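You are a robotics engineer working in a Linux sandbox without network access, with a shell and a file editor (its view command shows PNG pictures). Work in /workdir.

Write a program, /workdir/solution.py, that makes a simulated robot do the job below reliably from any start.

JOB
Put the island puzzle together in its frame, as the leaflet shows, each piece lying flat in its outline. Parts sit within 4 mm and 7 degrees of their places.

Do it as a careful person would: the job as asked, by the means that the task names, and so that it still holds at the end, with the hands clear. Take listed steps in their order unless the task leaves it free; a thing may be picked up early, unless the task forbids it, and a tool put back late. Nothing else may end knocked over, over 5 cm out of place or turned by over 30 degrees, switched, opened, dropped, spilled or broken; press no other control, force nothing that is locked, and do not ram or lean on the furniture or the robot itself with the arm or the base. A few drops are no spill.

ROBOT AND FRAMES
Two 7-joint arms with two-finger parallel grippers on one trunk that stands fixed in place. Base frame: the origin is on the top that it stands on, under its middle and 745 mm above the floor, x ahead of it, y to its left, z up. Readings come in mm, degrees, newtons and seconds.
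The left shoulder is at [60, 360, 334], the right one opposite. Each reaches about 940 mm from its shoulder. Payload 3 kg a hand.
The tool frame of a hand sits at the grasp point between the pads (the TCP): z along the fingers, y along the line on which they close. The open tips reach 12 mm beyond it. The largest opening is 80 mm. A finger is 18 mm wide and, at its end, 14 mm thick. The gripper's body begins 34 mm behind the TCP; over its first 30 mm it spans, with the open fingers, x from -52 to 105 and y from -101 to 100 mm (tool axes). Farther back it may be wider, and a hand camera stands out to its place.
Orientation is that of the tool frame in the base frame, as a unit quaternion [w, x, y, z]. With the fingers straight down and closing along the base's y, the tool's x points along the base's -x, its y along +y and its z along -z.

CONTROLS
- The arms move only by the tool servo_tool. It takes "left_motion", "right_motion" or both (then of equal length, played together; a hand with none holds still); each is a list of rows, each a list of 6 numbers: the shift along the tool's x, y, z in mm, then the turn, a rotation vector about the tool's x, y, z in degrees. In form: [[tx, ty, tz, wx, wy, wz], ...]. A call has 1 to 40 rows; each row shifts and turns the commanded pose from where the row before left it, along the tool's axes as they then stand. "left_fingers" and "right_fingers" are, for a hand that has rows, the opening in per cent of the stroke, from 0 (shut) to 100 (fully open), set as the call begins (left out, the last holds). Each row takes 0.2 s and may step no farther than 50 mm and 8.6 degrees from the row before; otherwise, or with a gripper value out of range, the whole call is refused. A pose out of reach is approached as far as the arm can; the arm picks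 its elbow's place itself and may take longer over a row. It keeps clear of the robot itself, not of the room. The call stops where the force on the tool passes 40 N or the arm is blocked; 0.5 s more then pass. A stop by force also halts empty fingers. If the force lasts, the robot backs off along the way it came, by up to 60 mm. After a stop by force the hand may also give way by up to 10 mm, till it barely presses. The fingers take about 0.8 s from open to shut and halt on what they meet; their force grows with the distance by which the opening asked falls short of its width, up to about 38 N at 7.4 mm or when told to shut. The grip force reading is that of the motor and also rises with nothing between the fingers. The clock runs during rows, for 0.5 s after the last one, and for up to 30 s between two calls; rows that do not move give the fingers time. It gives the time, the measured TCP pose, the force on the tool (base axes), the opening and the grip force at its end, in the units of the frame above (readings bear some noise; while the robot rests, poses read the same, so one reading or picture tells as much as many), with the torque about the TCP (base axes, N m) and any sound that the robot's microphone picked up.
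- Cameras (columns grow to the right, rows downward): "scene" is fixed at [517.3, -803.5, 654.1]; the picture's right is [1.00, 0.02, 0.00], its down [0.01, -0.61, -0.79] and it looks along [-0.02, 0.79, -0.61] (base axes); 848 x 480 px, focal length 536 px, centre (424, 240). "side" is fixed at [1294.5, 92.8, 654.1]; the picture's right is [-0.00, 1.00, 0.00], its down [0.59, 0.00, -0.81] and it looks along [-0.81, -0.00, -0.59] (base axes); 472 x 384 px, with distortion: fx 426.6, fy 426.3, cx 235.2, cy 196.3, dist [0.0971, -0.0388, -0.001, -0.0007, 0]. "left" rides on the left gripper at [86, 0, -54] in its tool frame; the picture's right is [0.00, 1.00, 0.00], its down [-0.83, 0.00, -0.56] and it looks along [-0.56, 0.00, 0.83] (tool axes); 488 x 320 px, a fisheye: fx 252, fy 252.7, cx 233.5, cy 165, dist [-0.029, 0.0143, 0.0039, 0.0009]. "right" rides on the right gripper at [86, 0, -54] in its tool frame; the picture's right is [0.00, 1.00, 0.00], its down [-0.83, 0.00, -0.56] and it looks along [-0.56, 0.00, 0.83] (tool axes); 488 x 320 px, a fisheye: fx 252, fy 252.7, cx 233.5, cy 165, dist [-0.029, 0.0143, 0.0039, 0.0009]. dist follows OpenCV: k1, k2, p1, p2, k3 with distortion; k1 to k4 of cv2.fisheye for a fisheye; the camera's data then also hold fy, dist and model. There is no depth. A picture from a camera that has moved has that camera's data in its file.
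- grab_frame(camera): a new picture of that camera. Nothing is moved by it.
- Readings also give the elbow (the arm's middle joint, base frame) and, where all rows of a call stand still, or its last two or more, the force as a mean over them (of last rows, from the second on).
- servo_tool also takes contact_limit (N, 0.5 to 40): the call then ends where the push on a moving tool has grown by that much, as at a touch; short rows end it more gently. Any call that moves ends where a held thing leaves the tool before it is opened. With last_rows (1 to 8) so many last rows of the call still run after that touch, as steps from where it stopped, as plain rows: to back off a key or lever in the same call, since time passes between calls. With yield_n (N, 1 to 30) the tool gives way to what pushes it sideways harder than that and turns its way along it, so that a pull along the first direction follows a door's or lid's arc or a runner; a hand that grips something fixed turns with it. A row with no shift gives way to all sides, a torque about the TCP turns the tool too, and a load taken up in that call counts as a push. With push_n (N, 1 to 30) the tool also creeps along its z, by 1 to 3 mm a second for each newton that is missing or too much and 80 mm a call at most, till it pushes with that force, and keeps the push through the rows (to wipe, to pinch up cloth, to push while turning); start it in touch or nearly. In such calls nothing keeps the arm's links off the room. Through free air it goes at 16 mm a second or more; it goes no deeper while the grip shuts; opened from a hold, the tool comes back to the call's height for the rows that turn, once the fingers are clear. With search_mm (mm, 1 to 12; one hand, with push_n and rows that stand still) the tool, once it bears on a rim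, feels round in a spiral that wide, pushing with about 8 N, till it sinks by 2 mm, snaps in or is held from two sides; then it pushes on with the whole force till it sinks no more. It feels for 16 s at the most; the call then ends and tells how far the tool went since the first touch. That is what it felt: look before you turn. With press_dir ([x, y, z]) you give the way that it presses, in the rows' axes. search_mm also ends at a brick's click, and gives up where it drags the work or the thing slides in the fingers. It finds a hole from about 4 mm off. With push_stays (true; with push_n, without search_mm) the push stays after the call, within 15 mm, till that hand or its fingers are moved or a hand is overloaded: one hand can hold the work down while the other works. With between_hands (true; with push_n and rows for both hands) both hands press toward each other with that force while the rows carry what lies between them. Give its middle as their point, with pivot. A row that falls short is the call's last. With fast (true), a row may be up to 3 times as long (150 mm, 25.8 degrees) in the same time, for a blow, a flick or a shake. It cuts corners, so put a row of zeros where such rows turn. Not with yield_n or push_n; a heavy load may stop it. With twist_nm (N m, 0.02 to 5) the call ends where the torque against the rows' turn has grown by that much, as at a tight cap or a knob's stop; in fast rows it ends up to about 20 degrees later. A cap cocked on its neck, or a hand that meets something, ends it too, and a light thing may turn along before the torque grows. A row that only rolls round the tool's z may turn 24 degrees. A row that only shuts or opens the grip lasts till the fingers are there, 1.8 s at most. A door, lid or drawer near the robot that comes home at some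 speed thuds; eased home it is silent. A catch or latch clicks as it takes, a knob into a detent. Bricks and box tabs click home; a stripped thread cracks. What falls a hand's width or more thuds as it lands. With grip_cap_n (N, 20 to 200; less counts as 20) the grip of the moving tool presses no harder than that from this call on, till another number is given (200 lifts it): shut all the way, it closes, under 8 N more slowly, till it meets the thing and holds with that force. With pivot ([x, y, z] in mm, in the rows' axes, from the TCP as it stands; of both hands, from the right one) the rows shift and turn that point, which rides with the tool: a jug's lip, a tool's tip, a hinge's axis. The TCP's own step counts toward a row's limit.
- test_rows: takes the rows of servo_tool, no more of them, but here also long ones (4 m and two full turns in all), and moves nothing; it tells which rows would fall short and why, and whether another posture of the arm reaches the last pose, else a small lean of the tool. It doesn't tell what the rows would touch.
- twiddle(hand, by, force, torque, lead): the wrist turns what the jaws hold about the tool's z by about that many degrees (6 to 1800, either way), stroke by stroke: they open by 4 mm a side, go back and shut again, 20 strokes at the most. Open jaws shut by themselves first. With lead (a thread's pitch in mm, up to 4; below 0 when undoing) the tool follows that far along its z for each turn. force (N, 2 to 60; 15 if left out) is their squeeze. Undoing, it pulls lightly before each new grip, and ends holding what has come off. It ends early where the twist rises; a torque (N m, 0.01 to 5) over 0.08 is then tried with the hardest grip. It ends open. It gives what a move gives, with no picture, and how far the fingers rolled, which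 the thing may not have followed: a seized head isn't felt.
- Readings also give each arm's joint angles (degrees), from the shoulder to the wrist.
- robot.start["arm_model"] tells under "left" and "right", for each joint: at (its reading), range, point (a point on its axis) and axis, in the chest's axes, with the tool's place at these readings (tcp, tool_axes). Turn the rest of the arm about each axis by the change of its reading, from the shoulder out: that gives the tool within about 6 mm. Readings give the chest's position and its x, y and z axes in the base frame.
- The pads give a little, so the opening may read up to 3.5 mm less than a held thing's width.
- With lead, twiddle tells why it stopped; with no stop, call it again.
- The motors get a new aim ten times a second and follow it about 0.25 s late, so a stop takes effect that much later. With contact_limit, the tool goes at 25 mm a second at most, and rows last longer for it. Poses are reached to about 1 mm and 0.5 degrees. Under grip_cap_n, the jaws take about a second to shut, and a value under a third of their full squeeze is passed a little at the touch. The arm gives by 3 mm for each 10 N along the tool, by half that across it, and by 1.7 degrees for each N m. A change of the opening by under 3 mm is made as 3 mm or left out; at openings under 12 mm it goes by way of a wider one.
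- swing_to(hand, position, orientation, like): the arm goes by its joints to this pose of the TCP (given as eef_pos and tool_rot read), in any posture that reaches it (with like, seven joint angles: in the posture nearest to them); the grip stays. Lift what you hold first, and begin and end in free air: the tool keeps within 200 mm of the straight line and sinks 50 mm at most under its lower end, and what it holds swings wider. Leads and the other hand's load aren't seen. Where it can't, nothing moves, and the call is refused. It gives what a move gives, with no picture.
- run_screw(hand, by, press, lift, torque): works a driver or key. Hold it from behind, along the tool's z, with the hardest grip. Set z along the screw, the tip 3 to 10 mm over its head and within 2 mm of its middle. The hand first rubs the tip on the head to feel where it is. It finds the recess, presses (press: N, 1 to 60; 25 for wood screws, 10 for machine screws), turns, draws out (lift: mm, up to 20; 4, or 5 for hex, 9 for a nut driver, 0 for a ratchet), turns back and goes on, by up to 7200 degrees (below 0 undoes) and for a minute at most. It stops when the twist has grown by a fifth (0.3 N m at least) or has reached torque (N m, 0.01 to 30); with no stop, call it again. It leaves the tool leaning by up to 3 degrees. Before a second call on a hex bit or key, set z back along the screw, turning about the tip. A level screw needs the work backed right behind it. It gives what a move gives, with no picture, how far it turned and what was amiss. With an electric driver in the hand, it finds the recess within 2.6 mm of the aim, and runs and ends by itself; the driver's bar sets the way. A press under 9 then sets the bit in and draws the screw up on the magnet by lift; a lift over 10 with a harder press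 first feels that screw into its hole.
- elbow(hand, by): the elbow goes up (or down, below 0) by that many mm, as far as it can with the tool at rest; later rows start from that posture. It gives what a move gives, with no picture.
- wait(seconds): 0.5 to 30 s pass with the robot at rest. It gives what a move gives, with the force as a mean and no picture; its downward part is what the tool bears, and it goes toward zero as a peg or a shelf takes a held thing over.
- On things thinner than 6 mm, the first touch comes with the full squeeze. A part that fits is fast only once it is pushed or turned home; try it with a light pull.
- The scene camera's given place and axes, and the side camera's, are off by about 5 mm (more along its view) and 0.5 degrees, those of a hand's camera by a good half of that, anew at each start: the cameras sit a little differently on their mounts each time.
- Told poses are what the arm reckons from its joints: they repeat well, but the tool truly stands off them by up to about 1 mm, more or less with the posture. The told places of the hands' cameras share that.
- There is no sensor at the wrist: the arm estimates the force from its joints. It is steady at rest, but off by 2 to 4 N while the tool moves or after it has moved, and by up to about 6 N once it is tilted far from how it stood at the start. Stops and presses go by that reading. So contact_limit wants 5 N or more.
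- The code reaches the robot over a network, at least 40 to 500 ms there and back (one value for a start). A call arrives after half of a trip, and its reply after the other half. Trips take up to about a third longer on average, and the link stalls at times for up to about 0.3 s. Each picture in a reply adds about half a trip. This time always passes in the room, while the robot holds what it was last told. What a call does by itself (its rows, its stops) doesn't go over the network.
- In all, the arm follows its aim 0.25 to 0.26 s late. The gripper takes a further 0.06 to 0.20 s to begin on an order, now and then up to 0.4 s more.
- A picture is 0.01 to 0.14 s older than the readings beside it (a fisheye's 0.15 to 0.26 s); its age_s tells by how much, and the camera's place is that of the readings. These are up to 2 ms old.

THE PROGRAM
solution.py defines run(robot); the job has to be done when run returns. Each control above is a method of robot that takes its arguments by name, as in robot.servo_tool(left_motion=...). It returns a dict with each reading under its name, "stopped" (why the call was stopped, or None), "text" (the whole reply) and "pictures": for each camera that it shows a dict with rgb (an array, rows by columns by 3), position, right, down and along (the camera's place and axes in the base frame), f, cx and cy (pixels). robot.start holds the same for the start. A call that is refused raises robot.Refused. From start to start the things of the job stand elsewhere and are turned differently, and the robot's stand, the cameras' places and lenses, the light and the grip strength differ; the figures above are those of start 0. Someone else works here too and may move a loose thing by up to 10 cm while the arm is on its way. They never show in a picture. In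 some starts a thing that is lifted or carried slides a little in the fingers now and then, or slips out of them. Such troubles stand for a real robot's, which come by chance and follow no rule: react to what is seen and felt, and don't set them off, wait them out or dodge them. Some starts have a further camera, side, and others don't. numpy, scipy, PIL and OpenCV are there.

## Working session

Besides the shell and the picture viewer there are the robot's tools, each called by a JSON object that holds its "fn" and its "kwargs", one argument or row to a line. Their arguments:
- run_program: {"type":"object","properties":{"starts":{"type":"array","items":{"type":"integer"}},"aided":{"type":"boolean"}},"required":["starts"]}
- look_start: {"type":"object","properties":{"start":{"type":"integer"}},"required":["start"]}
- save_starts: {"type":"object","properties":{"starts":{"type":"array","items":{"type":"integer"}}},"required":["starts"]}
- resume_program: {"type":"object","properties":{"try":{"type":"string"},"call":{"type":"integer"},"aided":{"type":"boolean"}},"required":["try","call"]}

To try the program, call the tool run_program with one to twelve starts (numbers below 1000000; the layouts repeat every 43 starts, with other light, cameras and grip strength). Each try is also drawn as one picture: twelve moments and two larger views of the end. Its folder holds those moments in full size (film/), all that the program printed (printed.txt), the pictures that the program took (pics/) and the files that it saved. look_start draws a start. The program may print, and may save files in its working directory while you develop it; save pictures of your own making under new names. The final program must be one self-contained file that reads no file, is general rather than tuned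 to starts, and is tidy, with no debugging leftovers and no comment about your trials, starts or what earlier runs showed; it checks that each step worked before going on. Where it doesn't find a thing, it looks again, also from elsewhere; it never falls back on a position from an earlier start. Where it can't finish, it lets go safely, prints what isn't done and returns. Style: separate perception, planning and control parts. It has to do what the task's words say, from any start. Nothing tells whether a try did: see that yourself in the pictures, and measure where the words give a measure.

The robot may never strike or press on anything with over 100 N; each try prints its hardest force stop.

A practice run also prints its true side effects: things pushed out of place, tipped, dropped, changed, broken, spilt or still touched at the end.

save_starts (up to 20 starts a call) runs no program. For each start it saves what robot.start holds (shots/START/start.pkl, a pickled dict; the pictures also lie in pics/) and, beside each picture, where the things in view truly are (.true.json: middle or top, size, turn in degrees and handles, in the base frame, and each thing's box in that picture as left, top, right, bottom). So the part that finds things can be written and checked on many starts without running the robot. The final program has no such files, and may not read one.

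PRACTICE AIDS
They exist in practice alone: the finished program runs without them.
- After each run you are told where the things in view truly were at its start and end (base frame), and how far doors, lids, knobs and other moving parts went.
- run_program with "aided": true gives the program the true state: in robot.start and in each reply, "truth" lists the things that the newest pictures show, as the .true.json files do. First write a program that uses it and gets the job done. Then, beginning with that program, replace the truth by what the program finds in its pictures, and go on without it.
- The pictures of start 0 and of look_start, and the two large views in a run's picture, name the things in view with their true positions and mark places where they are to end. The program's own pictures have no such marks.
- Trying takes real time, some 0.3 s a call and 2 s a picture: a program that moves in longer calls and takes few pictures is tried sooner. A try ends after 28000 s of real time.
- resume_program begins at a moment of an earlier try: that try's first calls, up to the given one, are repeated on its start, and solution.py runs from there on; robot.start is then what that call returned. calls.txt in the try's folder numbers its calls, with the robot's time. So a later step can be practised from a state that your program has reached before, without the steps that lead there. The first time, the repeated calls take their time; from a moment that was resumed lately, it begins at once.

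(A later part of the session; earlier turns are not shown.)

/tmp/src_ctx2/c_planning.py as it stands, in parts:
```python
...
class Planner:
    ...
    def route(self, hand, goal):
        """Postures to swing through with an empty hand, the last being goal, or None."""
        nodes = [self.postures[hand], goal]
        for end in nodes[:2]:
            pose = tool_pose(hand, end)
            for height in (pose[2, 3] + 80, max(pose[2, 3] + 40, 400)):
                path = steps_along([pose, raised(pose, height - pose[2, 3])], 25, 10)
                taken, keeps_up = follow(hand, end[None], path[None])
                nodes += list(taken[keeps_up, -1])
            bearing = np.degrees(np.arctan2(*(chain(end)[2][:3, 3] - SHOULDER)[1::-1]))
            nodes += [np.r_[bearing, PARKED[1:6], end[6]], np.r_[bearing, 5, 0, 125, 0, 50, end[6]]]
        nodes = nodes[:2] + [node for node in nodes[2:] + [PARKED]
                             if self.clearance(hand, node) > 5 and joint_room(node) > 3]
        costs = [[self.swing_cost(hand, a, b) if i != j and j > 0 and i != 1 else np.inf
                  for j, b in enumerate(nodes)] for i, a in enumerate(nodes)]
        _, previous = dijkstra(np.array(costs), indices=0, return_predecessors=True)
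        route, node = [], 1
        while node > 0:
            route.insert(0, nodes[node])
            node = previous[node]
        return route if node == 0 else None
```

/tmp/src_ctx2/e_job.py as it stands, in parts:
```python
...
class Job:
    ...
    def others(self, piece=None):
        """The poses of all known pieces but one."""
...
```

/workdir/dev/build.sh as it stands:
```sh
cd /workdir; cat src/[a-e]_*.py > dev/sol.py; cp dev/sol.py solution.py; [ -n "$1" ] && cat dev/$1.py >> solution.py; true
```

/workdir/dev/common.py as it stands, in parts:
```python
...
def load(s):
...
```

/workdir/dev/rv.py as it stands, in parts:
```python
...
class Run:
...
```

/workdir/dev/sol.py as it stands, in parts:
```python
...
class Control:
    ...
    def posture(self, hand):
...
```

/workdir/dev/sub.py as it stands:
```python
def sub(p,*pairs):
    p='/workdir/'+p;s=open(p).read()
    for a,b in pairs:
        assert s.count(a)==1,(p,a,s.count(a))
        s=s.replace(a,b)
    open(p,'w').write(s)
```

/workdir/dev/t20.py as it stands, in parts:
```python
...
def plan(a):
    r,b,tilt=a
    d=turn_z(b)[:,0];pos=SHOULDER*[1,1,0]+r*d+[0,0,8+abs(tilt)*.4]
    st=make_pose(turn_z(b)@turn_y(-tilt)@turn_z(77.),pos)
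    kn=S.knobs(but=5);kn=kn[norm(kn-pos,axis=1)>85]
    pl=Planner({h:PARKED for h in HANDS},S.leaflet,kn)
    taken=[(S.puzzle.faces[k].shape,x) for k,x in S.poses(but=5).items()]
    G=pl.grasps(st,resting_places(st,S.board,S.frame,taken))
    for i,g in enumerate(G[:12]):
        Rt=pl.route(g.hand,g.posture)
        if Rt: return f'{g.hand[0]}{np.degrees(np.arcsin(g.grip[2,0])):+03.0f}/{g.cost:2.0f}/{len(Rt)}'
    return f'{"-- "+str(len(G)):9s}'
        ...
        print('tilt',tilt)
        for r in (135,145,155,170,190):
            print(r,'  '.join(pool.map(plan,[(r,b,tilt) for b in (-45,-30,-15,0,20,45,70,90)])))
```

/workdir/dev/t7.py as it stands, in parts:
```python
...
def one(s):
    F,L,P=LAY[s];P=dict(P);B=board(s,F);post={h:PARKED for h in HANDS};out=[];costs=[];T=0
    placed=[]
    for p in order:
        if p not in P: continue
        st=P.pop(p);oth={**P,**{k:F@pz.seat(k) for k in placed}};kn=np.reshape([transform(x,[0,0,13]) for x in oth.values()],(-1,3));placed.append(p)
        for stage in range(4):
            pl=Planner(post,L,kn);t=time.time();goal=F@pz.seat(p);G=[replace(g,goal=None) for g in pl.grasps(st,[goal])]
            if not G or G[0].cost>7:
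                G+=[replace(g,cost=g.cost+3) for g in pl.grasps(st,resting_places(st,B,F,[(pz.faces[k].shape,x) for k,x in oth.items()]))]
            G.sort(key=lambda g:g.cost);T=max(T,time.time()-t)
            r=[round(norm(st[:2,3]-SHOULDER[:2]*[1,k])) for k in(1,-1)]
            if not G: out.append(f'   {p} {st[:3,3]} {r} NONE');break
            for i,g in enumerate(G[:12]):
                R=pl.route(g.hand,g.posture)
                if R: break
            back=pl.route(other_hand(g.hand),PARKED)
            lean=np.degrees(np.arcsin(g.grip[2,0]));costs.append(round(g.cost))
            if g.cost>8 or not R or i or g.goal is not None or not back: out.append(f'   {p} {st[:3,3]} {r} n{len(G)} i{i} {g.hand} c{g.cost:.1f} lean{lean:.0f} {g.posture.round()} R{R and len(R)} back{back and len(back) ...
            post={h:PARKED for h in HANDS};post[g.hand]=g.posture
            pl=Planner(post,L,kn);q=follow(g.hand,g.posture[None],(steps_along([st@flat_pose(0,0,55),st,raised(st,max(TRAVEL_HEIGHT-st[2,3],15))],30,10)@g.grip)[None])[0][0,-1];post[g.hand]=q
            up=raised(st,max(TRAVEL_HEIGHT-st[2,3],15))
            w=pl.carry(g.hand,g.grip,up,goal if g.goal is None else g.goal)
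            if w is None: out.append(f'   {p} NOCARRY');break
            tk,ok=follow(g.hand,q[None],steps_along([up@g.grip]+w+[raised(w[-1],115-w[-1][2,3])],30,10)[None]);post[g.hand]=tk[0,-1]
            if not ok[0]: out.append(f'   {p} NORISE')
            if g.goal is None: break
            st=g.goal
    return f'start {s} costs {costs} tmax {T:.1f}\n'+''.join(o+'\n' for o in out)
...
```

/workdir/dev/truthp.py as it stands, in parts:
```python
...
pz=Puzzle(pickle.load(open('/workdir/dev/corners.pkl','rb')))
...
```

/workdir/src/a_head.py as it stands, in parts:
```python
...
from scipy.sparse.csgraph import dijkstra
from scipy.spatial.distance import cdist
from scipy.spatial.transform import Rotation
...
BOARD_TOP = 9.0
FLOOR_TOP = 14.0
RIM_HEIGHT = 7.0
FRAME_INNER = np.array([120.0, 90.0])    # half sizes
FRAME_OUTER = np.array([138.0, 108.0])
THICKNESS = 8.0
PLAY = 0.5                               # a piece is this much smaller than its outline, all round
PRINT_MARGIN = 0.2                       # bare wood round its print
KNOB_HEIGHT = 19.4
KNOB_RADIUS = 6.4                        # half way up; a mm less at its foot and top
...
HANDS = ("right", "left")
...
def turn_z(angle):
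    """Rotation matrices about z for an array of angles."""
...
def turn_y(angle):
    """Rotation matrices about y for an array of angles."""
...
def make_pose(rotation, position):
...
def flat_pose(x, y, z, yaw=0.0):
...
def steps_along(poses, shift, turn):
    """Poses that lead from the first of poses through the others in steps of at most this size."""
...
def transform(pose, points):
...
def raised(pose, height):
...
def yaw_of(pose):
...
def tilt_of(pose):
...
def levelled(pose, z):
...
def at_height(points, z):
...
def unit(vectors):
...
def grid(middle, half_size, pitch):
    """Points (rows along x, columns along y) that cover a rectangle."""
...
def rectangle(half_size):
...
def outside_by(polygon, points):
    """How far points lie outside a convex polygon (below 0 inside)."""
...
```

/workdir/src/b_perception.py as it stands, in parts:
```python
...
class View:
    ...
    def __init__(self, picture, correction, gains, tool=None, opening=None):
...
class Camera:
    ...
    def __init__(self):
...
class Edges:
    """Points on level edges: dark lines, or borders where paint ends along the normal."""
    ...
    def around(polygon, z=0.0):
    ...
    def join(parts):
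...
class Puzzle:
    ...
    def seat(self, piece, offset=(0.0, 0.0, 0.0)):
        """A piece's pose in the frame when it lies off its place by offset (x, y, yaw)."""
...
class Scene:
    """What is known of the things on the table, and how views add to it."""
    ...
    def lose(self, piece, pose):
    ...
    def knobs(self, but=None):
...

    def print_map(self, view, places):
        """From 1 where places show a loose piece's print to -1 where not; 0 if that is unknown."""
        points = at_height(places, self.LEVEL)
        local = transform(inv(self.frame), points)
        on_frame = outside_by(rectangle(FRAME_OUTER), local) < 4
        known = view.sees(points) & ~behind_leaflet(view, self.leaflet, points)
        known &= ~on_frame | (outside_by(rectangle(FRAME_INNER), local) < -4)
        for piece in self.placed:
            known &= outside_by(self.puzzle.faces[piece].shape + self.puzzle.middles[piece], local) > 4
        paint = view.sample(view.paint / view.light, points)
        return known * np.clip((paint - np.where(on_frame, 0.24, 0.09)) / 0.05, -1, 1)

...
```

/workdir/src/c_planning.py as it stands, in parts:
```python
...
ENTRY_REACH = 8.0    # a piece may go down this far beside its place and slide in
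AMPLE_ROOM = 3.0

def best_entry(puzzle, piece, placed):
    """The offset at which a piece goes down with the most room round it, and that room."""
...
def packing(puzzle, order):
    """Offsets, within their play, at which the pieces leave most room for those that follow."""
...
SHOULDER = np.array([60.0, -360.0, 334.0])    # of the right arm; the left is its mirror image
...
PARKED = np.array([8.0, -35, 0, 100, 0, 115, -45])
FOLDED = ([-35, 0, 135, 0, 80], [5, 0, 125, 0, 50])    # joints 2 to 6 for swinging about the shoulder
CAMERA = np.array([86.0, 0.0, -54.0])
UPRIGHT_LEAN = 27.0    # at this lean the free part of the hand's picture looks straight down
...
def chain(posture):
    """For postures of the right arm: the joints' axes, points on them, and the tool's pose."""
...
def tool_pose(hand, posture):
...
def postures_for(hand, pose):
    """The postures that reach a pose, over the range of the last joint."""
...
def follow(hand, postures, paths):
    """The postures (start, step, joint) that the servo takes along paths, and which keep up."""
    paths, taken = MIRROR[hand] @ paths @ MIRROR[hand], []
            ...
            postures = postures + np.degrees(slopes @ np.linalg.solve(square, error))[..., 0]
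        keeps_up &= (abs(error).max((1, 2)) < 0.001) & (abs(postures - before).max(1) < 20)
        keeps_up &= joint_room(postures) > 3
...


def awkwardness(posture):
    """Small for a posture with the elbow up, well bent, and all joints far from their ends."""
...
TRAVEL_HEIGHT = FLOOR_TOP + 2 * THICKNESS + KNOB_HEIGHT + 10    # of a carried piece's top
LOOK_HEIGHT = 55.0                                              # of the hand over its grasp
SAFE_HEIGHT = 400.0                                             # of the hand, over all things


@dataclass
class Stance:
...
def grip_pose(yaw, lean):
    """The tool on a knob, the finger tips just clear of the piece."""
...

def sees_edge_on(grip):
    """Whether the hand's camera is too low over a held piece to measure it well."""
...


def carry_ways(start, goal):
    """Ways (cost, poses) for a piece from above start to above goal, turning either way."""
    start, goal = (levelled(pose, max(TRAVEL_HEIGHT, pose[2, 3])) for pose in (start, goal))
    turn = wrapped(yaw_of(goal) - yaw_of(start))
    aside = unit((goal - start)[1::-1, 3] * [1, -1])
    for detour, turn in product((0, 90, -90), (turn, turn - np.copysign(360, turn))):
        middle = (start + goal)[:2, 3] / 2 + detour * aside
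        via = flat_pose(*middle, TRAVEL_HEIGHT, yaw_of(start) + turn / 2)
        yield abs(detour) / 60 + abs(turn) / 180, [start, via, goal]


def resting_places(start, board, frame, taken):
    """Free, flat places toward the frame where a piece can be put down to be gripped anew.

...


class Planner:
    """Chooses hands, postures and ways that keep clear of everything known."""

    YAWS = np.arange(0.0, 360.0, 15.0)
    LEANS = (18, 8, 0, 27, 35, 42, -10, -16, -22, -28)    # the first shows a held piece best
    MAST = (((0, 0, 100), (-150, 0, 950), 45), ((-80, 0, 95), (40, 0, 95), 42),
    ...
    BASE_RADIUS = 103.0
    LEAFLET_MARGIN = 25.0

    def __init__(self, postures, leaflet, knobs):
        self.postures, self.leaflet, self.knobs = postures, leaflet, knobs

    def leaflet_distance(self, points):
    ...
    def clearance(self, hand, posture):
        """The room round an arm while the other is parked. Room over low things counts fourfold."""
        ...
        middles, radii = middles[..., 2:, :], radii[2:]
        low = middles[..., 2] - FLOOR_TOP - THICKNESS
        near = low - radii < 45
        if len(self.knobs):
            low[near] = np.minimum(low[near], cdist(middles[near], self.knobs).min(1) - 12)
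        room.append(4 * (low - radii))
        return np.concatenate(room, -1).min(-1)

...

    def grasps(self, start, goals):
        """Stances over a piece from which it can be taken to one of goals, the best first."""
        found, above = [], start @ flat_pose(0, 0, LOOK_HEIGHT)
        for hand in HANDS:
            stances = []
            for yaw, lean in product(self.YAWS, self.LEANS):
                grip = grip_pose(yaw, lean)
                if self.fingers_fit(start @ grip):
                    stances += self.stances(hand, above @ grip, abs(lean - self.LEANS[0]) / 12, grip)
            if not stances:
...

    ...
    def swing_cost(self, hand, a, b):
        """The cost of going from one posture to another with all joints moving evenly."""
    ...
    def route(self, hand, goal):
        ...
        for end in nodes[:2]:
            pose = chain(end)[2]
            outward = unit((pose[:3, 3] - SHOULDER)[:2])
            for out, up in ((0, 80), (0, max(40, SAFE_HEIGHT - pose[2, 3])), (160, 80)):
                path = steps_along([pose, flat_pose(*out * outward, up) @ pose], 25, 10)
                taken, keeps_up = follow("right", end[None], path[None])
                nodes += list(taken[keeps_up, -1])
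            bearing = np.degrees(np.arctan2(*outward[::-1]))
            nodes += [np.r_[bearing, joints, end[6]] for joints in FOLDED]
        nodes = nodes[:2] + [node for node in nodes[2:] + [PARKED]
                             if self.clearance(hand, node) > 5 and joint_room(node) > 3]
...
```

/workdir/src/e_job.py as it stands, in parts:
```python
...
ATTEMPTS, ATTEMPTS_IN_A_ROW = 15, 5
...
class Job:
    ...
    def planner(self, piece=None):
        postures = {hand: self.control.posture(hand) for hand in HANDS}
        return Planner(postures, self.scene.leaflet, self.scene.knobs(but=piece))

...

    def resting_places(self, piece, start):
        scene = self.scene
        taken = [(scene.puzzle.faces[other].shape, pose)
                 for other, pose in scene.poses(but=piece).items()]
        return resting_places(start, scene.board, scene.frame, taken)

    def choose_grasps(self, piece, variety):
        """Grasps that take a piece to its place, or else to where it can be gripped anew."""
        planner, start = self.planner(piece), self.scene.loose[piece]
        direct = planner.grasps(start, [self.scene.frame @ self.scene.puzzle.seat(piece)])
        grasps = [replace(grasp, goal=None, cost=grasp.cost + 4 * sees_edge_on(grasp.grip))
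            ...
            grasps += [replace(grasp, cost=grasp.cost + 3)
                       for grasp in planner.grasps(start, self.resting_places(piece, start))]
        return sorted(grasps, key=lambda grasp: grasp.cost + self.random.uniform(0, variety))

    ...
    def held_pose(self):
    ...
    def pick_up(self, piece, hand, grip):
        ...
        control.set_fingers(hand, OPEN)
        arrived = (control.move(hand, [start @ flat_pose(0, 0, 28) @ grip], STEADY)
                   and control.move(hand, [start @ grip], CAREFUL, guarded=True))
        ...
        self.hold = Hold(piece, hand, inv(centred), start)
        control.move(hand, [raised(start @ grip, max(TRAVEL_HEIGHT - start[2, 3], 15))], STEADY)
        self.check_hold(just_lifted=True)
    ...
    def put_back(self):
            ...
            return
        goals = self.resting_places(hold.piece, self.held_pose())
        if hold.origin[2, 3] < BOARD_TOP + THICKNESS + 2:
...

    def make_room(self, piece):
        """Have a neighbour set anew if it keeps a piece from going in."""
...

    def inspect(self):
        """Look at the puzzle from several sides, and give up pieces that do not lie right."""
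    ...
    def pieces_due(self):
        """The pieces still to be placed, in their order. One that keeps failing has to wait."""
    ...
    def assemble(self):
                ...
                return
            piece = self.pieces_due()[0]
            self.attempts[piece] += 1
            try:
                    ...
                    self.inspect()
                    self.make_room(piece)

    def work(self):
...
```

View /workdir/v/a.png

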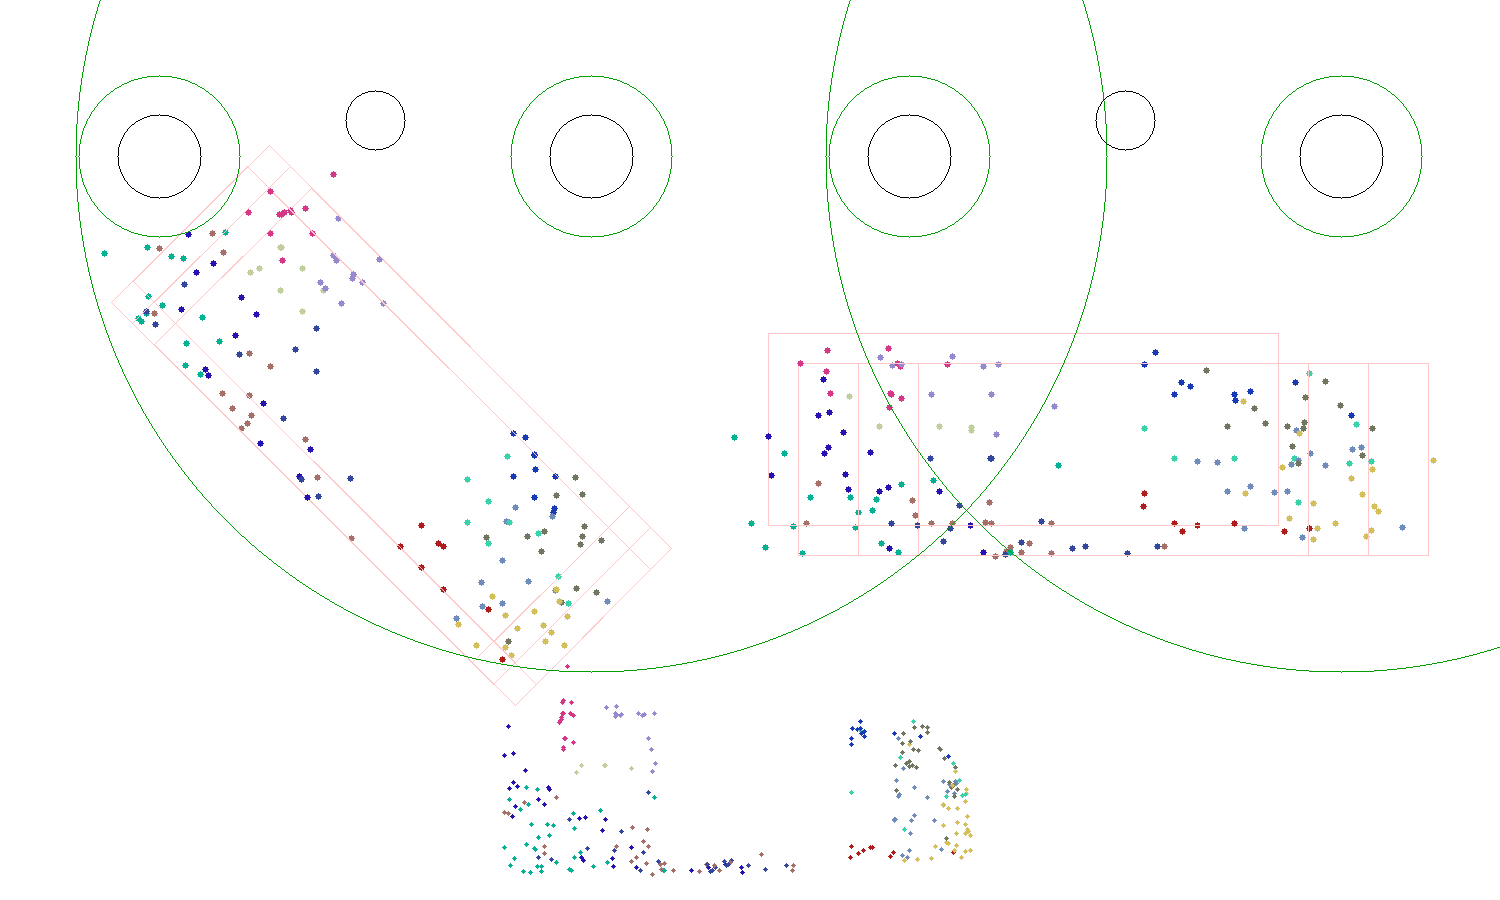

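```bash
cd /workdir/dev && python - <<'E'
from sub import sub
sub('src/c_planning.py',
("LEANS = (18, 8, 0, 27, 35, 42, -10, -16, -22, -28)","LEANS = (18, 8, 0, 27, 35, 43, 51, -10, -16, -22, -28, -36)"),
('''    def __init__(self, postures, leaflet, knobs):
        self.postures, self.leaflet, self.knobs = postures, leaflet, knobs
''','''    def __init__(self, postures, scene, piece=None):
        """Piece is the one that is being moved."""
        self.postures, self.leaflet = postures, scene.leaflet
        self.knobs, self.relief = scene.knobs(but=piece), KDTree(scene.relief(but=piece))
'''),
('''        low = middles[..., 2] - FLOOR_TOP - THICKNESS
        near = low - radii < 45
        if len(self.knobs):
            low[near] = np.minimum(low[near], cdist(middles[near], self.knobs).min(1) - 12)
        room.append(4 * (low - radii))
''','''        low = middles[..., 2] - BOARD_TOP
        near = low - radii < 60
        low[near] = np.minimum(low[near], self.relief.query(middles[near])[0])
        room.append(4 * (low - radii - self.LOW_MARGIN))
'''),
("    LEAFLET_MARGIN = 25.0\n","    LEAFLET_MARGIN, LOW_MARGIN = 25.0, 4.0\n"),
('''def carry_ways(start, goal):
    """Ways (cost, poses) for a piece from above start to above goal, turning either way."""
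    start, goal = (levelled(pose, max(TRAVEL_HEIGHT, pose[2, 3])) for pose in (start, goal))
''','''def lifted(pose):
    """A piece's pose raised until it passes over the others."""
    sag = PIECE_RADIUS * np.sin(np.radians(tilt_of(pose)))
    return raised(pose, max(TRAVEL_HEIGHT + sag - pose[2, 3], 0))


def carry_ways(start, goal):
    """Ways (cost, poses) for a piece from above start to above goal, turning either way."""
    start, goal = lifted(start), lifted(goal)
'''),
('''        middle = (start + goal)[:2, 3] / 2 + detour * aside
        via = flat_pose(*middle, TRAVEL_HEIGHT, yaw_of(start) + turn / 2)
''','''        middle = (start + goal)[:3, 3] / 2 + detour * aside
        via = make_pose(turn_z(-turn / 2) @ goal[:3, :3], middle)
'''),
("aside = unit((goal - start)[1::-1, 3] * [1, -1])","aside = unit(np.cross((goal - start)[:3, 3], [0, 0, 1]))"),
)
s=open('../src/c_planning.py').read()
a=s.index("def resting_places(");b=s.index("class Planner:")
s=s[:a]+'''def resting_places(scene, piece, start):
    """Poses at free places toward the frame where a piece can be put down to be gripped anew.

    A slight tilt is kept, as the hand may have no room to undo it.
    """
    places = at_height(grid(scene.frame[:2, 3], (400, 400), 10.0).reshape(-1, 2), BOARD_TOP)
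    local = transform(inv(scene.frame), places)
    on_floor = outside_by(rectangle(FRAME_INNER), local) < -PIECE_RADIUS
    places[on_floor, 2] = FLOOR_TOP
    free = on_floor | (outside_by(rectangle(FRAME_OUTER), local) > PIECE_RADIUS)
    free &= outside_by(scene.board, places) < -PIECE_RADIUS
    for other, pose in scene.poses(but=piece).items():
        free &= outside_by(scene.puzzle.faces[other].shape, transform(inv(pose), places)) > PIECE_RADIUS
    rotation = start[:3, :3] if tilt_of(start) < 20 else turn_z(yaw_of(start))
    height = THICKNESS - (scene.puzzle.faces[piece].shape @ rotation[2, :2]).min()
    places, place, poses = places[free], start[:3, 3], []
    for pull in (3.0, 1.0, 0.5):
        places = places[norm(places - place, axis=1) > PIECE_RADIUS]
        if len(places):
            place = places[(cdist(places, [start[:3, 3], scene.frame[:3, 3]]) ** 2 @ [1, pull]).argmin()]
            poses += [raised(make_pose(turn_z(turn) @ rotation, place), height) for turn in (0, -50, 50)]
    return poses


'''+s[b:]
open('../src/c_planning.py','w').write(s)
sub('src/a_head.py',("from scipy.spatial.distance","from scipy.spatial import KDTree\nfrom scipy.spatial.distance"),
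("THICKNESS = 8.0\n","THICKNESS = 8.0\nPIECE_RADIUS = 52.0\n"))
sub('src/b_perception.py',('''    def print_map(self, view, places):
''','''    def relief(self, but=None):
        """Points along the upper edges of the frame, the pieces and their knobs."""
        if self.puzzle is None:
            return np.zeros((1, 3))
        knob = KNOB_RADIUS * turn_z(np.arange(0.0, 360.0, 60.0))[..., 0] + [0, 0, KNOB_HEIGHT]
        points = [transform(self.frame, Edges.around(rectangle(size), RIM_HEIGHT).points[::3])
                  for size in (FRAME_INNER, FRAME_OUTER)]
        points += [transform(pose, np.r_[self.puzzle.faces[piece].border.points[::3], knob])
                   for piece, pose in self.poses(but).items()]
        return np.concatenate(points)

    def print_map(self, view, places):
'''))
sub('src/e_job.py',("Planner(postures, self.scene.leaflet, self.scene.knobs(but=piece))","Planner(postures, self.scene, piece)"),
('''    def resting_places(self, piece, start):
        scene = self.scene
        taken = [(scene.puzzle.faces[other].shape, pose)
                 for other, pose in scene.poses(but=piece).items()]
        return resting_places(start, scene.board, scene.frame, taken)

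''',''),
("self.resting_places(piece, start)","resting_places(self.scene, piece, start)"),
("self.resting_places(hold.piece, self.held_pose())","resting_places(self.scene, hold.piece, self.held_pose())"),
("[raised(start @ grip, max(TRAVEL_HEIGHT - start[2, 3], 15))]","[lifted(raised(start, 15)) @ grip]"),
)
sub('dev/t20.py',('''    kn=S.knobs(but=5);kn=kn[norm(kn-pos,axis=1)>85]
    pl=Planner({h:PARKED for h in HANDS},S.leaflet,kn)
    taken=[(S.puzzle.faces[k].shape,x) for k,x in S.poses(but=5).items()]
    G=pl.grasps(st,resting_places(st,S.board,S.frame,taken))
''','''    if r>500: pos=[60,360,8]+r*d+[0,0,abs(tilt)*.4];st=make_pose(turn_z(b)@turn_y(tilt)@turn_z(77.),pos)
    S=R.scene(60);S.loose={k:x for k,x in S.loose.items() if norm(x[:3,3]-pos)>85}
    pl=Planner({h:PARKED for h in HANDS},S,5)
    G=pl.grasps(st,resting_places(S,5,st))
'''),("(135,145,155,170,190):","(128,135,145,155,170):"),
("for b in (-45,-30,-15,0,20,45,70,90)])))","for b in (-45,-30,-15,0,20,45,70,90)])))\n        print('far','  '.join(pool.map(plan,[(r,-10,tilt) for r in range(850,930,10)])))"))
E
sh build.sh log; export OMP_NUM_THREADS=1 OPENBLAS_NUM_THREADS=1; time python t20.py; python -c "
from rv import *
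R=Run(10,32);print([round(norm(f.shape,axis=1).max()) for f in R.pz.faces])"
```

```text
tilt 0
128 -- 0       -- 0       -- 0       -- 0       -- 0       l-28/13/1  l-28/13/1  -- 0     
135 -- 0       -- 0       -- 0       l-28/14/1  l-28/12/1  l-22/12/1  l-22/12/1  -- 0     
145 -- 1       -- 3       -- 7       l-28/13/1  l-22/12/1  l-16/10/1  l-22/11/1  l-28/15/1
155 r+43/13/1  l+43/11/1  l+43/10/1  l+43/10/1  l+35/ 9/1  l-16/ 9/1  l-22/10/1  l+35/11/1
170 r+43/11/1  r+43/10/1  l+43/ 8/1  l+35/ 9/1  l+35/ 8/1  l-16/ 8/1  l-22/ 9/1  l+27/10/1
far l+35/ 5/1  l+35/ 6/1  l+35/ 7/1  -- 0       -- 0       -- 0       -- 0       -- 0     
tilt 12
128 -- 0       -- 0       -- 0       -- 0       -- 0       -- 0       -- 0       -- 0     
135 -- 0       -- 0       -- 0       -- 0       -- 0       -- 0       -- 0       -- 0     
145 -- 0       -- 0       -- 0       -- 0       l-36/14/1  l-36/13/1  l-36/16/1  -- 0     
155 -- 0       -- 0       l-36/15/1  l-28/15/1  l-36/12/1  l-36/12/1  l-36/12/1  l-36/15/1
170 r+51/18/2  r-22/18/2  l-36/14/1  l+51/11/1  l-28/11/1  l-28/10/1  l-28/11/1  l-36/13/1
far l+43/ 6/1  l+51/ 8/1  l+51/ 9/1  -- 0       -- 0       -- 0       -- 0       -- 0     
[44, 43, 41, 41, 42, 41, 39, 42, 44, 40, 44, 43, 41]
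real	1m48.518s
user	3m28.969s
sys	0m0.382s
```

```bash
cd /workdir/dev && python - <<'E'
from sub import sub
sub('src/c_planning.py',("found, above = [], start @ flat_pose(0, 0, LOOK_HEIGHT)","found, above = [], raised(start, LOOK_HEIGHT)"),
('''def sees_edge_on(grip):''','''def drawn_back(pose, distance):
    """The tool moved up as steeply as it can be with a knob between its fingers."""
    across = pose[:3, 1]
    return flat_pose(*distance * unit([0, 0, 1] - across[2] * across)) @ pose


def sees_edge_on(grip):'''))
sub('src/e_job.py',("[start @ flat_pose(0, 0, 28) @ grip]","[drawn_back(start @ grip, 28)]"))
sub('src/a_head.py',("PIECE_RADIUS = 52.0\n","PIECE_RADIUS = 50.0                      # no piece reaches this far from its knob\n"))
E
sh build.sh log; export OMP_NUM_THREADS=1 OPENBLAS_NUM_THREADS=1; cat > t21.py <<'E'
from rv import *
R=Run(10,32)
for r,b in ((145,-15),(135,-15),(135,-30)):
    d=turn_z(b)[:,0];pos=SHOULDER*[1,1,0]+r*d+[0,0,8];st=flat_pose(*pos,0)
    S=R.scene(60);S.loose={k:x for k,x in S.loose.items() if norm(x[:3,3]-pos)>85}
    pl=Planner({h:PARKED for h in HANDS},S,5)
    for lean in (-16,-22,-28):
      for h in (0,25,55,90):
        best=[]
        for yaw in range(0,360,15):
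            Q=postures_for('right',raised(st,h)@grip_pose(yaw,lean))
            if len(Q):
                c=pl.clearance('right',Q);best+=[(awkwardness(q),k,yaw,q) for k,q in zip(c,Q) if k>0]
        if best: a,k,yaw,q=min(best,key=lambda x:x[0]);print(r,b,lean,h,len(best),round(a,1),round(k),yaw,q.round())
        else: print(r,b,lean,h,0)
    G=pl.grasps(st,resting_places(S,5,st))
    for g in G[:2]:
        print('G',g.posture.round(),g.cost)
        pose=g.pose
        for out,up in ((0,80),(160,80),(160,30),(80,20),(250,100)):
            tk,ok=follow('right',g.posture[None],steps_along([pose,flat_pose(*out*d[:2],up)@pose],25,10)[None]);q=tk[0,-1]
            print('   ',out,up,ok,q.round(),pl.swing_cost('right',q,g.posture),pl.swing_cost('right',PARKED,q))
E
python t21.py
```

```text
145 -15 -16 0 321 2.4 3 195 [ -7.  25.  12. 159. 148. -15.  22.]
145 -15 -16 25 275 2.7 3 195 [-16.  19.  20. 161. 150. -19.  19.]
145 -15 -16 55 165 3.4 3 135 [  -4.   13.  -28.  161. -156.  -24.  -11.]
145 -15 -16 90 0
145 -15 -22 0 209 2.7 6 135 [ -22.   29.  -12.  154. -152.  -21.  -17.]
145 -15 -22 25 139 3.1 6 195 [-11.  24.  14. 156. 155. -25.  13.]
145 -15 -22 55 0
145 -15 -22 90 0
145 -15 -28 0 33 3.3 7 135 [ -25.   33.   -8.  150. -157.  -27.  -11.]
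145 -15 -28 25 0
145 -15 -28 55 0
145 -15 -28 90 0
G [  -4.   13.  -28.  161. -156.  -24.  -11.] 19.613479677840395
    0 80 [False] [   8.   -6.  -32.  162. -176.  -38.   17.] 4.887945683784212 2.8771194737556125
    160 80 [False] [   6.   18.  -30.  133. -161.  -49.    6.] 1.7825952290234959 2.639900576244772
    160 30 [False] [   2.   25.  -28.  133. -155.  -44.   -0.] 1.7960464085621664 2.5855003763630338
    80 20 [False] [   2.   17.  -29.  148. -157.  -35.   -3.] 2.080220501971133 2.567075257661772
    250 100 [False] [   4.   28.  -29.  113. -158.  -60.    7.] 1.795781376805358 2.7459138791016597
G [  10.   15.  -37.  161. -157.  -25.  -20.] 19.79991610342727
    0 80 [False] [  26.   -6.  -44.  161. -181.  -39.   13.] 4.875174152024855 2.9132452532011746
    160 80 [False] [  17.   20.  -40.  132. -161.  -50.   -8.] 1.749782300163211 2.6539264147411665
    160 30 [False] [  12.   27.  -36.  132. -155.  -45.  -14.] 1.7612843396701394 2.601370307591994
    80 20 [False] [  13.   19.  -37.  147. -157.  -36.  -15.] 2.019926929225201 2.569196169321067
    250 100 [False] [  13.   31.  -38.  112. -157.  -61.   -8.] 1.7782119136662746 2.764408327734772
135 -15 -16 0 0
135 -15 -16 25 0
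135 -15 -16 55 0
135 -15 -16 90 0
135 -15 -22 0 135 2.8 0 150 [ -10.   29.  -19.  155. -152.  -21.  -26.]
135 -15 -22 25 93 3.3 0 180 [-25.  24.  23. 157. 155. -25.  22.]
135 -15 -22 55 0
135 -15 -22 90 0
135 -15 -28 0 43 3.4 7 180 [-18.  34.  15. 150. 158. -27.  19.]
135 -15 -28 25 0
135 -15 -28 55 0
135 -15 -28 90 0
135 -30 -16 0 0
135 -30 -16 25 0
135 -30 -16 55 0
135 -30 -16 90 0
135 -30 -22 0 127 2.8 0 135 [ -25.   29.  -19.  155. -152.  -21.  -26.]
135 -30 -22 25 84 3.3 0 165 [-40.  24.  23. 157. 155. -25.  22.]
135 -30 -22 55 0
135 -30 -22 90 0
135 -30 -28 0 42 3.4 7 165 [-33.  34.  15. 150. 158. -27.  19.]
135 -30 -28 25 0
135 -30 -28 55 0
135 -30 -28 90 0
```

```bash
cd /workdir/dev && python - <<'E'
from sub import sub
sub('src/c_planning.py',("""            pose = chain(end)[2]
            outward = unit((pose[:3, 3] - SHOULDER)[:2])
            for out, up in ((0, 80), (0, max(40, SAFE_HEIGHT - pose[2, 3])), (160, 80)):
                path = steps_along([pose, flat_pose(*out * outward, up) @ pose], 25, 10)
                taken, keeps_up = follow("right", end[None], path[None])
                nodes += list(taken[keeps_up, -1])
            bearing = np.degrees(np.arctan2(*outward[::-1]))
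            nodes += [np.r_[bearing, joints, end[6]] for joints in FOLDED]
""","""            pose = tool_pose(hand, end)
            for rise in (80, max(40, SAFE_HEIGHT - pose[2, 3])):
                path = steps_along([pose, raised(pose, rise)], 25, 10)
                taken, keeps_up = follow(hand, end[None], path[None])
                nodes += list(taken[keeps_up, -1])
            bearing = np.degrees(np.arctan2(*(chain(end)[2][:3, 3] - SHOULDER)[1::-1]))
            nodes += [np.r_[bearing, joints, end[6]] for joints in FOLDED] + [end + UNFOLDING]
"""),
("CAMERA = np","UNFOLDING = np.array([0.0, -8, 0, -25, 0, 0, 0])       # takes the hand up and away from the base\nCAMERA = np"))
E
sh build.sh log; export OMP_NUM_THREADS=1 OPENBLAS_NUM_THREADS=1; time python t20.py
```

```text
tilt 0
128 -- 0       -- 0       -- 0       -- 0       -- 0       l-28/13/1  l-28/13/1  -- 0     
135 -- 0       -- 0       -- 0       l-28/14/1  l-28/12/1  l-22/12/1  l-22/12/1  -- 0     
145 -- 0       r-16/20/2  r-16/20/2  l-28/13/1  l-22/11/1  l-16/10/1  l-22/11/1  l-28/14/1
155 r+43/13/1  l+43/11/1  l+43/10/1  l+43/10/1  l+35/ 9/1  l-16/ 9/1  l-22/10/1  l+35/11/1
170 r+43/11/1  r+43/10/1  l+43/ 8/1  l+35/ 9/1  l+35/ 8/1  l-16/ 8/1  l-22/ 9/1  l+27/10/1
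far l+35/ 5/1  l+35/ 6/1  l+35/ 7/1  -- 0       -- 0       -- 0       -- 0       -- 0     
tilt 12
128 -- 0       -- 0       -- 0       -- 0       -- 0       -- 0       -- 0       -- 0     
135 -- 0       -- 0       -- 0       l-36/15/1  l-36/14/1  l-36/13/1  l-36/13/1  -- 0     
145 -- 0       -- 0       l-36/15/1  l-28/15/1  l-36/13/1  l-28/12/1  l-36/12/1  l-36/14/1
155 r-22/20/2  r-22/20/2  l-36/14/1  l-36/13/1  l-36/11/1  l-28/10/1  l-36/11/1  l-36/13/1
170 r+51/18/1  l+51/11/1  l+51/11/1  l+51/10/1  l+51/10/1  l-28/ 9/1  l-36/10/1  l+51/12/2
far l+43/ 6/1  l+43/ 7/1  l+51/ 9/1  -- 0       -- 0       -- 0       -- 0       -- 0     
real	1m54.206s
user	3m37.795s
sys	0m0.477s
```

```bash
cd /workdir/dev && python - <<'E'
from sub import sub
sub('src/c_planning.py',("(abs(postures - before).max(1) < 20)","(abs(postures - before).max(1) < 30)"))
sub('dev/t7.py',("            pl=Planner(post,L,kn);t=time","            S=Scene();S.puzzle=pz;S.frame=F;S.leaflet=L;S.board=B;S.loose=dict(P);S.placed={k:np.zeros(3) for k in placed if k!=p}\n            pl=Planner(post,S,p);t=time"),
("G=[replace(g,goal=None) for","G=[replace(g,goal=None,cost=g.cost+4*sees_edge_on(g.grip)) for"),("if not G or G[0].cost>7:","if all(g.cost>7 for g in G):"),
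("resting_places(st,B,F,[(pz.faces[k].shape,x) for k,x in oth.items()])","resting_places(S,p,st)"),
("pl=Planner(post,L,kn);q=","pl=Planner(post,S,p);q="),("[st@flat_pose(0,0,55),st,raised(st,max(TRAVEL_HEIGHT-st[2,3],15))]","[raised(st,55),st,lifted(st)]"),("up=raised(st,max(TRAVEL_HEIGHT-st[2,3],15))","up=lifted(st)"))
E
sh build.sh log; export OMP_NUM_THREADS=1 OPENBLAS_NUM_THREADS=1; python -c "
from t20 import *
print([plan((r,-10,0)) for r in (875,880,885,890)])"; time python t7.py 0 1 2 4 6 8 10 16 19 24 27 30 32 | cut -c1-170
```

```text
['l+43/ 9/1', '-- 0     ', '-- 0     ', '-- 0     ']
start 0 costs [1, 11, 3, 2, 1, 1, 6, 3, 6, 5, 2, 1, 2] tmax 4.0
   1 [ 188.4 -270.2   17. ] [157, 643] n727 i0 left c10.7 lean-10 [ 50.  38.  28. 111. -20.  29. -29.] R2 back1 
start 1 costs [2, 1, 2, 2, 1, 1, 2, 1, 3, 1, 2, 1, 3] tmax 3.2
start 2 costs [2, 6, 2, 1, 1, 2, 2, 1, 2, 1, 3, 3, 1] tmax 3.0
start 4 costs [3, 2, 2, 1, 1, 8, 3, 1, 3, 1, 3, 1, 2] tmax 2.8
   11 [899.  212.3  17. ] [1016, 852] n173 i0 left c7.7 lean27 [  12.   64.   -3.   62.    3.   26. -179.] R2 back1 [774. 153.  17.]
start 6 costs [3, 1, 3, 2, 1, 1, 2, 1, 3, 2, 4, 7, 1] tmax 3.5
start 8 costs [1, 1, 3, 1, 1, 1, 3, 1, 3, 1, 3, 14, 1, 2] tmax 6.8
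   3 [ 190.4 -310.2    8. ] [140, 683] n74 i0 left c14.3 lean-28 [ 42.  53.  38.  93.  -2.  46. -98.] R2 back1 [ 294. -197.   17.]
start 10 costs [1, 2, 1, 1, 1, 1, 10, 3, 1, 1, 2, 1, 2] tmax 4.6
   12 [ 90.4 -69.7   8. ] [292, 431] n496 i0 left c9.7 lean43 [ 31.  37.  46. 124.  -3.  66.  37.] R2 back1 
start 16 costs [1, 2, 1, 1, 1, 1, 3, 1, 8, 3, 3, 1, 1] tmax 4.0
start 19 costs [1, 3, 1, 1, 2, 1, 3, 1, 8, 1, 2, 1, 1] tmax 4.4
start 24 costs [3, 3, 2, 1, 1, 1, 4, 1, 10, 2, 3, 6, 3, 3] tmax 4.1
   5 [ 231.  -319.6   14. ] [176, 701] n1137 i0 left c9.8 lean43 [61. 57.  7. 71. 35. 75. 52.] R2 back1 [ 384. -117.   17.]
start 27 costs [4, 2, 2, 2, 4, 1, 8, 2, 10, 1, 3, 3, 3] tmax 4.9
   5 [ 222.3 -450.3    8. ] [186, 826] n403 i0 right c9.6 lean43 [ -5.   2. -21. 164.  -2.  56.  -2.] R1 back1 
start 30 costs [1, 11, 1, 1, 2, 1, 5, 1, 2, 2, 1, 1, 4] tmax 4.0
   1 [ 214.6 -359.8    8. ] [155, 736] n308 i0 left c11.4 lean43 [65. 62.  6. 62. 38. 73. 58.] R2 back1 
start 32 costs [4, 2, 2, 2, 1, 1, 6, 1, 12, 1, 2, 3, 3] tmax 3.4
   5 [ 213.3 -379.9   12. ] [155, 756] n287 i0 left c12.5 lean43 [65. 55.  8. 76. 47. 54. 67.] R2 back1 
real	4m15.447s
user	7m46.608s
sys	0m8.696s
```

```bash
cd /workdir; grep -B12 "approached 6" runs/010_start30/log.txt | grep -v "swing\|known\|framefit" | cut -c1-150;  echo; grep -B9 "approached 7" runs/010_start8/log.txt | grep -v "swing\|known\|framefit" | cut -c1-150; grep "rec 7" runs/010_start8/log.txt;  echo; grep -B9 "approached 1 " runs/010_start32/log.txt | grep -v "swing\|known\|framefit" | cut -c1-150; grep "rec 6" runs/010_start30/log.txt
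```

```text
[  573.0 v88] goto left cost 3.7 of 45 lean 21 
[  577.6 v89] goto left cost 5.5 of 66 lean 27 
[  577.6 v90]   rec 6 [813. 265.  19. 116.   1.] 0.9 0.47
[  583.4 v90] goto left cost 2.2 of 197 lean 18 
[  583.4 v91]   rec 6 [813. 266.  18. 116.   1.] 0.88 0.48
[  583.4 v91] approached 6 [812.32 265.53  17.19 115.84   0.08]

[  443.4 v69]   move left [439.1   53.08  40.11] err [-0.4  -0.38  1.39] 0.14 F [1.0, -0.8, 2.3] [-0.1, 0.19, 0.0] 12.4 g  
[  446.9 v69]   move left [439.1   53.08 115.  ] err [-0.4   0.02  0.9 ] 0.14 F [-0.3, 0.8, 0.0] [-0.11, 0.11, -0.11] 27.6   
[  448.8 v70]   seat 5 [0.27 0.24 0.27] want [0.47 0.5 ] 0.77 1.0
[  454.3 v70] goto left cost 1.1 of 586 lean 18 
[  454.3 v71]   rec 7 [306. -57.  18.  69.   0.] 0.94 0.49
[  454.3 v71] approached 7 [306.19 -57.43  17.19  69.28   0.03]
--
[  484.4 v76]   seat 7 [ 1.46 -0.6  -0.2 ] want [0.31 0.5 ] 0.76 1.0
[  488.4 v76] goto left cost 0.7 of 396 lean 27 
[  488.4 v77]   rec 7 [489.  85.  20.  45.   6.] 0.79 0.51
[  492.8 v77] goto left cost 0.5 of 763 lean 19 
[  492.8 v78]   rec 7 [489.  84.  20.  45.   2.] 0.82 0.39
[  492.8 v78] approached 7 [488.73  84.63  21.79  44.57   0.1 ]
[   66.3 v10]   rec 7 [309. -55.  18.  70.   0.] 0.87 0.55
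[   66.3 v10]   rec 7 [308. -57.  18.  70.   0.] 0.88 0.64
[   66.3 v10]   rec 7 [307. -57.  18.  69.   0.] 0.89 0.63
[   92.3 v14]   rec 7 [306. -58.  19.  69.   1.] 0.93 0.59
[  229.0 v35]   rec 7 [306. -58.  17.  69.   0.] 0.96 0.53
[  264.6 v41]   rec 7 [306. -57.  17.  69.   0.] 0.93 0.51
[  454.3 v71]   rec 7 [306. -57.  18.  69.   0.] 0.94 0.49
[  488.4 v77]   rec 7 [489.  85.  20.  45.   6.] 0.79 0.51
[  492.8 v78]   rec 7 [489.  84.  20.  45.   2.] 0.82 0.39

[  179.8 v23]   rec 1 [ 332. -192.   18.  -12.    0.] 0.94 0.61
[  179.8 v23]   rec 8 [ 498. -152.   17.  -24.    1.] 0.9 0.57
[  185.8 v23] goto left cost 1.1 of 508 lean 18 
[  185.8 v24]   rec 4 [ 213. -156.   17.  117.    0.] 0.93 0.54
[  185.8 v24]   rec 1 [ 331. -192.   18.  -12.    1.] 0.94 0.57
[  185.8 v24]   rec 8 [ 497. -152.   18.  -24.    0.] 0.79 0.51
[  185.8 v24] approached 1 [ 331.43 -192.48   17.12  -11.54    0.05]
[   83.2 v13]   rec 6 [871. 222.  18. 119.   3.] 0.87 0.55
[  577.6 v90]   rec 6 [813. 265.  19. 116.   1.] 0.9 0.47
[  583.4 v91]   rec 6 [813. 266.  18. 116.   1.] 0.88 0.48
```

```bash
cd /workdir/dev && python - <<'E'
from sub import sub
sub('src/c_planning.py',
('''def sees_edge_on(grip):
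    """Whether the hand's camera is too low over a held piece to measure it well."""
    return transform(grip, CAMERA)[2] < 50


''',''),
("    LEANS = (18, 8, 0, 27, 35, 43, 51, -10, -16, -22, -28, -36)    # the first shows a held piece best\n",""),
("SAFE_HEIGHT = 400.0                                             # of the hand, over all things\n","""SAFE_HEIGHT = 400.0                                             # of the hand, over all things
PLACING_LEANS = (18, 8, 0, 27, 35, -10)                         # the first shows a held piece best
FETCHING_LEANS = PLACING_LEANS + (43, 51, -16, -22, -28, -36)
"""),
("def grasps(self, start, goals):","def grasps(self, start, goals, leans):"),
("product(self.YAWS, self.LEANS)","product(self.YAWS, leans)"),("abs(lean - self.LEANS[0])","abs(lean - leans[0])"))
s=open('../src/e_job.py').read()
a=s.index("        direct = planner.grasps(");b=s.index("        return sorted(grasps")
s=s[:a]+'''        seat = scene.frame @ scene.puzzle.seat(piece)
        grasps = [replace(grasp, goal=None) for grasp in planner.grasps(start, [seat], PLACING_LEANS)]
        if variety > 2 or all(grasp.cost > 7 for grasp in grasps):
            grasps += [replace(grasp, cost=grasp.cost + 3) for grasp in
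                       planner.grasps(start, resting_places(scene, piece, start), FETCHING_LEANS)]
'''+s[b:]
s=s.replace("        planner, start = self.planner(piece), self.scene.loose[piece]\n","        scene, planner, start = self.scene, self.planner(piece), self.scene.loose[piece]\n")
a=s.index("    def make_room(self, piece):");b=s.index("    def inspect(self):")
s=s[:a]+'''    def make_room(self, piece, wanted):
        """Have a neighbour set anew if that gives a piece more of the room that it lacks."""
        scene = self.scene
        room = best_entry(scene.puzzle, piece, scene.placed)[1]
        rooms = {other: best_entry(scene.puzzle, piece, {**scene.placed, other: self.packing[other]})[1]
                 for other in scene.placed if self.attempts[other] < ATTEMPTS_IN_A_ROW}
        if room < wanted and max(rooms.values(), default=room) > room + 0.3:
            other = max(rooms, key=rooms.get)
            scene.lose(other, scene.poses()[other])

'''+s[b:]
s=s.replace("""            piece = self.pieces_due()[0]
""","""            self.make_room(self.pieces_due()[0], LEAST_ROOM)
            piece = self.pieces_due()[0]
""").replace("self.make_room(piece)\n","self.make_room(piece, AMPLE_ROOM)\n")
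open('../src/e_job.py','w').write(s)
sub('src/c_planning.py',("AMPLE_ROOM = 3.0","LEAST_ROOM, AMPLE_ROOM = 0.3, 3.0"))
sub('dev/t7.py',("G=[replace(g,goal=None,cost=g.cost+4*sees_edge_on(g.grip)) for g in pl.grasps(st,[goal])]","G=[replace(g,goal=None) for g in pl.grasps(st,[goal],PLACING_LEANS)]"),("resting_places(S,p,st)","resting_places(S,p,st),FETCHING_LEANS"))
sub('dev/t20.py',("resting_places(S,5,st)","resting_places(S,5,st),FETCHING_LEANS"))
E
sh build.sh log; export OMP_NUM_THREADS=1 OPENBLAS_NUM_THREADS=1; python - <<'E'
from rv import *
R=Run(10,32);S=R.scene(60);S.loose={}
st=flat_pose(*([60,360,17]+882*turn_z(-10.)[:,0]),0);pl=Planner({h:PARKED for h in HANDS},S,5)
for lean in (27,35,43,51):
  for h in (0,55):
    b=[]
    for yaw in np.arange(150,200,5):
        Q=postures_for('left',raised(st,h)@grip_pose(yaw,lean));b+=[(q[3],yaw,q) for q in Q]
    if b: x=max(b,key=lambda x:x[0]);print(lean,h,len(b),x[1],x[2].round(),pl.clearance('left',x[2]))
    else: print(lean,h,0)
import pickle;d=pickle.load(open('../shots/0/start.pkl','rb'));print([j['range'] for j in d['arm_model']['left']['joints']] if 'joints' in d['arm_model']['left'] else d['arm_model']['left'])
E
grep -A22 "approached 7 .306" ../runs/010_start8/log.txt | grep -v "framefit" | cut -c1-170
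```

```text
27 0 0
27 55 81 170 [   9.   76.    2.   40.   -3.   37. -179.] -10.925495316965353
35 0 118 170 [   9.   81.    1.   43.   -2.   21. -179.] -31.052195053134405
35 55 176 170 [   9.   71.    1.   53.   -2.   21. -179.] 16.082638026439454
43 0 184 170 [  10.   80.    1.   50.   -2.    7. -179.] -25.675391865568123
43 55 228 170 [  10.   70.    1.   59.   -2.    7. -179.] 20.48821227418422
51 0 258 180 [  20.   83.  -20.   51.    1.   -1. -155.] -3.059629304223918
51 55 337 170 [  10.   72.    0.   61.   -1.   -4. -179.] 13.25465177562333
{'at': [-10.68, -16.52, -1.34, 138.81, -0.42, 57.68, -11.68], 'range': [[-164.0, 164.0], [-99.0, 99.0], [-164.0, 164.0], [6.0, 174.0], [-164.0, 164.0], [-33.0, 179.0], [-209.0, 119.0]], 'point': [[60.0, 360.0, 0.0], [60.0, 360.0, 0.0], [-28.3, 343.3, 303.0], [49.0, 359.9, 326.4], [409.9, 435.4, 191.0], [409.9, 435.4, 191.0], [496.1, 453.3, 84.1]], 'axis': [[0.0, 0.0, -1.0], [-0.1853, 0.9827, 0.0], [0.2795, 0.0527, -0.9587], [-0.2072, 0.9783, -0.0066], [-0.8277, -0.1717, 0.5343], [-0.2034, 0.9791, -0.0005], [-0.0005, 0.0004, 1.0]], 'slides': [False, False, False, False, False, False, False], 'tcp': [496.1, 453.2, -15.9], 'tool_axes': [[-1.0, -0.001, -0.0005], [-0.001, 1.0, -0.0004], [0.0005, -0.0004, -1.0]]}
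[  454.3 v71] approached 7 [306.19 -57.43  17.19  69.28   0.03]
[  458.0 v71]   move left [307.17 -58.14  62.38] err [0.33 0.54 0.62] 0.17 F [2.0, 0.0, 0.9] [-0.04, 0.21, 0.18] 40.0   
[  460.4 v71]   move left [307.19 -58.15  34.38] err [0.01 0.25 1.12] 0.17 F [1.2, -0.5, 1.6] [-0.13, 0.13, 0.07] 40.0 g  
[  462.1 v71]   fingers left 0 12.4 23.5 [1.2, -0.4, 1.8]
[  463.9 v71]   move left [307.19 -58.15  76.59] err [-0.29 -0.05  0.81] 0.17 F [3.1, -0.1, 0.2] [-0.1, 0.46, 0.03] 12.4   
[  463.9 v72]   held  [-0.01 -0.09  0.09 -0.01  0.02  0.07] intool [  4.62   0.02 -17.67] 0.9 0.5
[  467.9 v72]   move left [487.93  82.85  77.63] err [0.57 0.35 1.07] 0.2 F [1.9, 0.6, 1.5] [-0.3, 0.2, 0.15] 12.4   
[  467.9 v73]   held  [-0. -0.  0.  0. -0. -0.] intool [  4.62   0.02 -17.67] 0.79 0.5
[  467.9 v73] entry 7 [-0.24 -8.    0.  ] 2.929748935915997
[  470.9 v73]   move left [493.31  77.32  52.16] err [0.39 0.08 1.34] 0.03 F [1.5, -0.5, 1.8] [-0.16, 0.04, 0.2] 12.4 g  
[  470.9 v74]   held  [-0. -0.  0.  0. -0. -0.] intool [  4.62   0.02 -17.67] 0.83 0.5
[  470.9 v74] entry 7 [-0.26 -8.    0.  ] 2.9601829043973646
[  474.3 v74]   move left [493.46  77.43  41.69] err [0.54 0.07 0.71] 0.05 F [0.5, 0.0, 1.4] [-0.04, 0.08, 0.02] 12.4 g  
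[  474.3 v75]   held  [ 0. -0. -0.  0. -0. -0.] intool [  4.62   0.02 -17.67] 0.86 0.5
[  477.4 v75]   move left [487.73  83.83  41.16] err [ 0.37 -0.13  0.64] 0.05 F [-0.1, -0.8, 1.8] [-0.13, -0.02, -0.1] 12.4 g  
[  478.9 v75]   move left [487.73  83.83  39.86] err [ 1.27 -0.03  0.54] 0.05 F [-0.7, -0.3, 2.8] [-0.2, -0.05, -0.1] 12.4 g  
[  482.4 v75]   move left [487.73  83.83 115.  ] err [ 1.07 -0.53  0.6 ] 0.05 F [-0.1, 0.0, 1.4] [0.0, -0.03, 0.05] 27.6   
```

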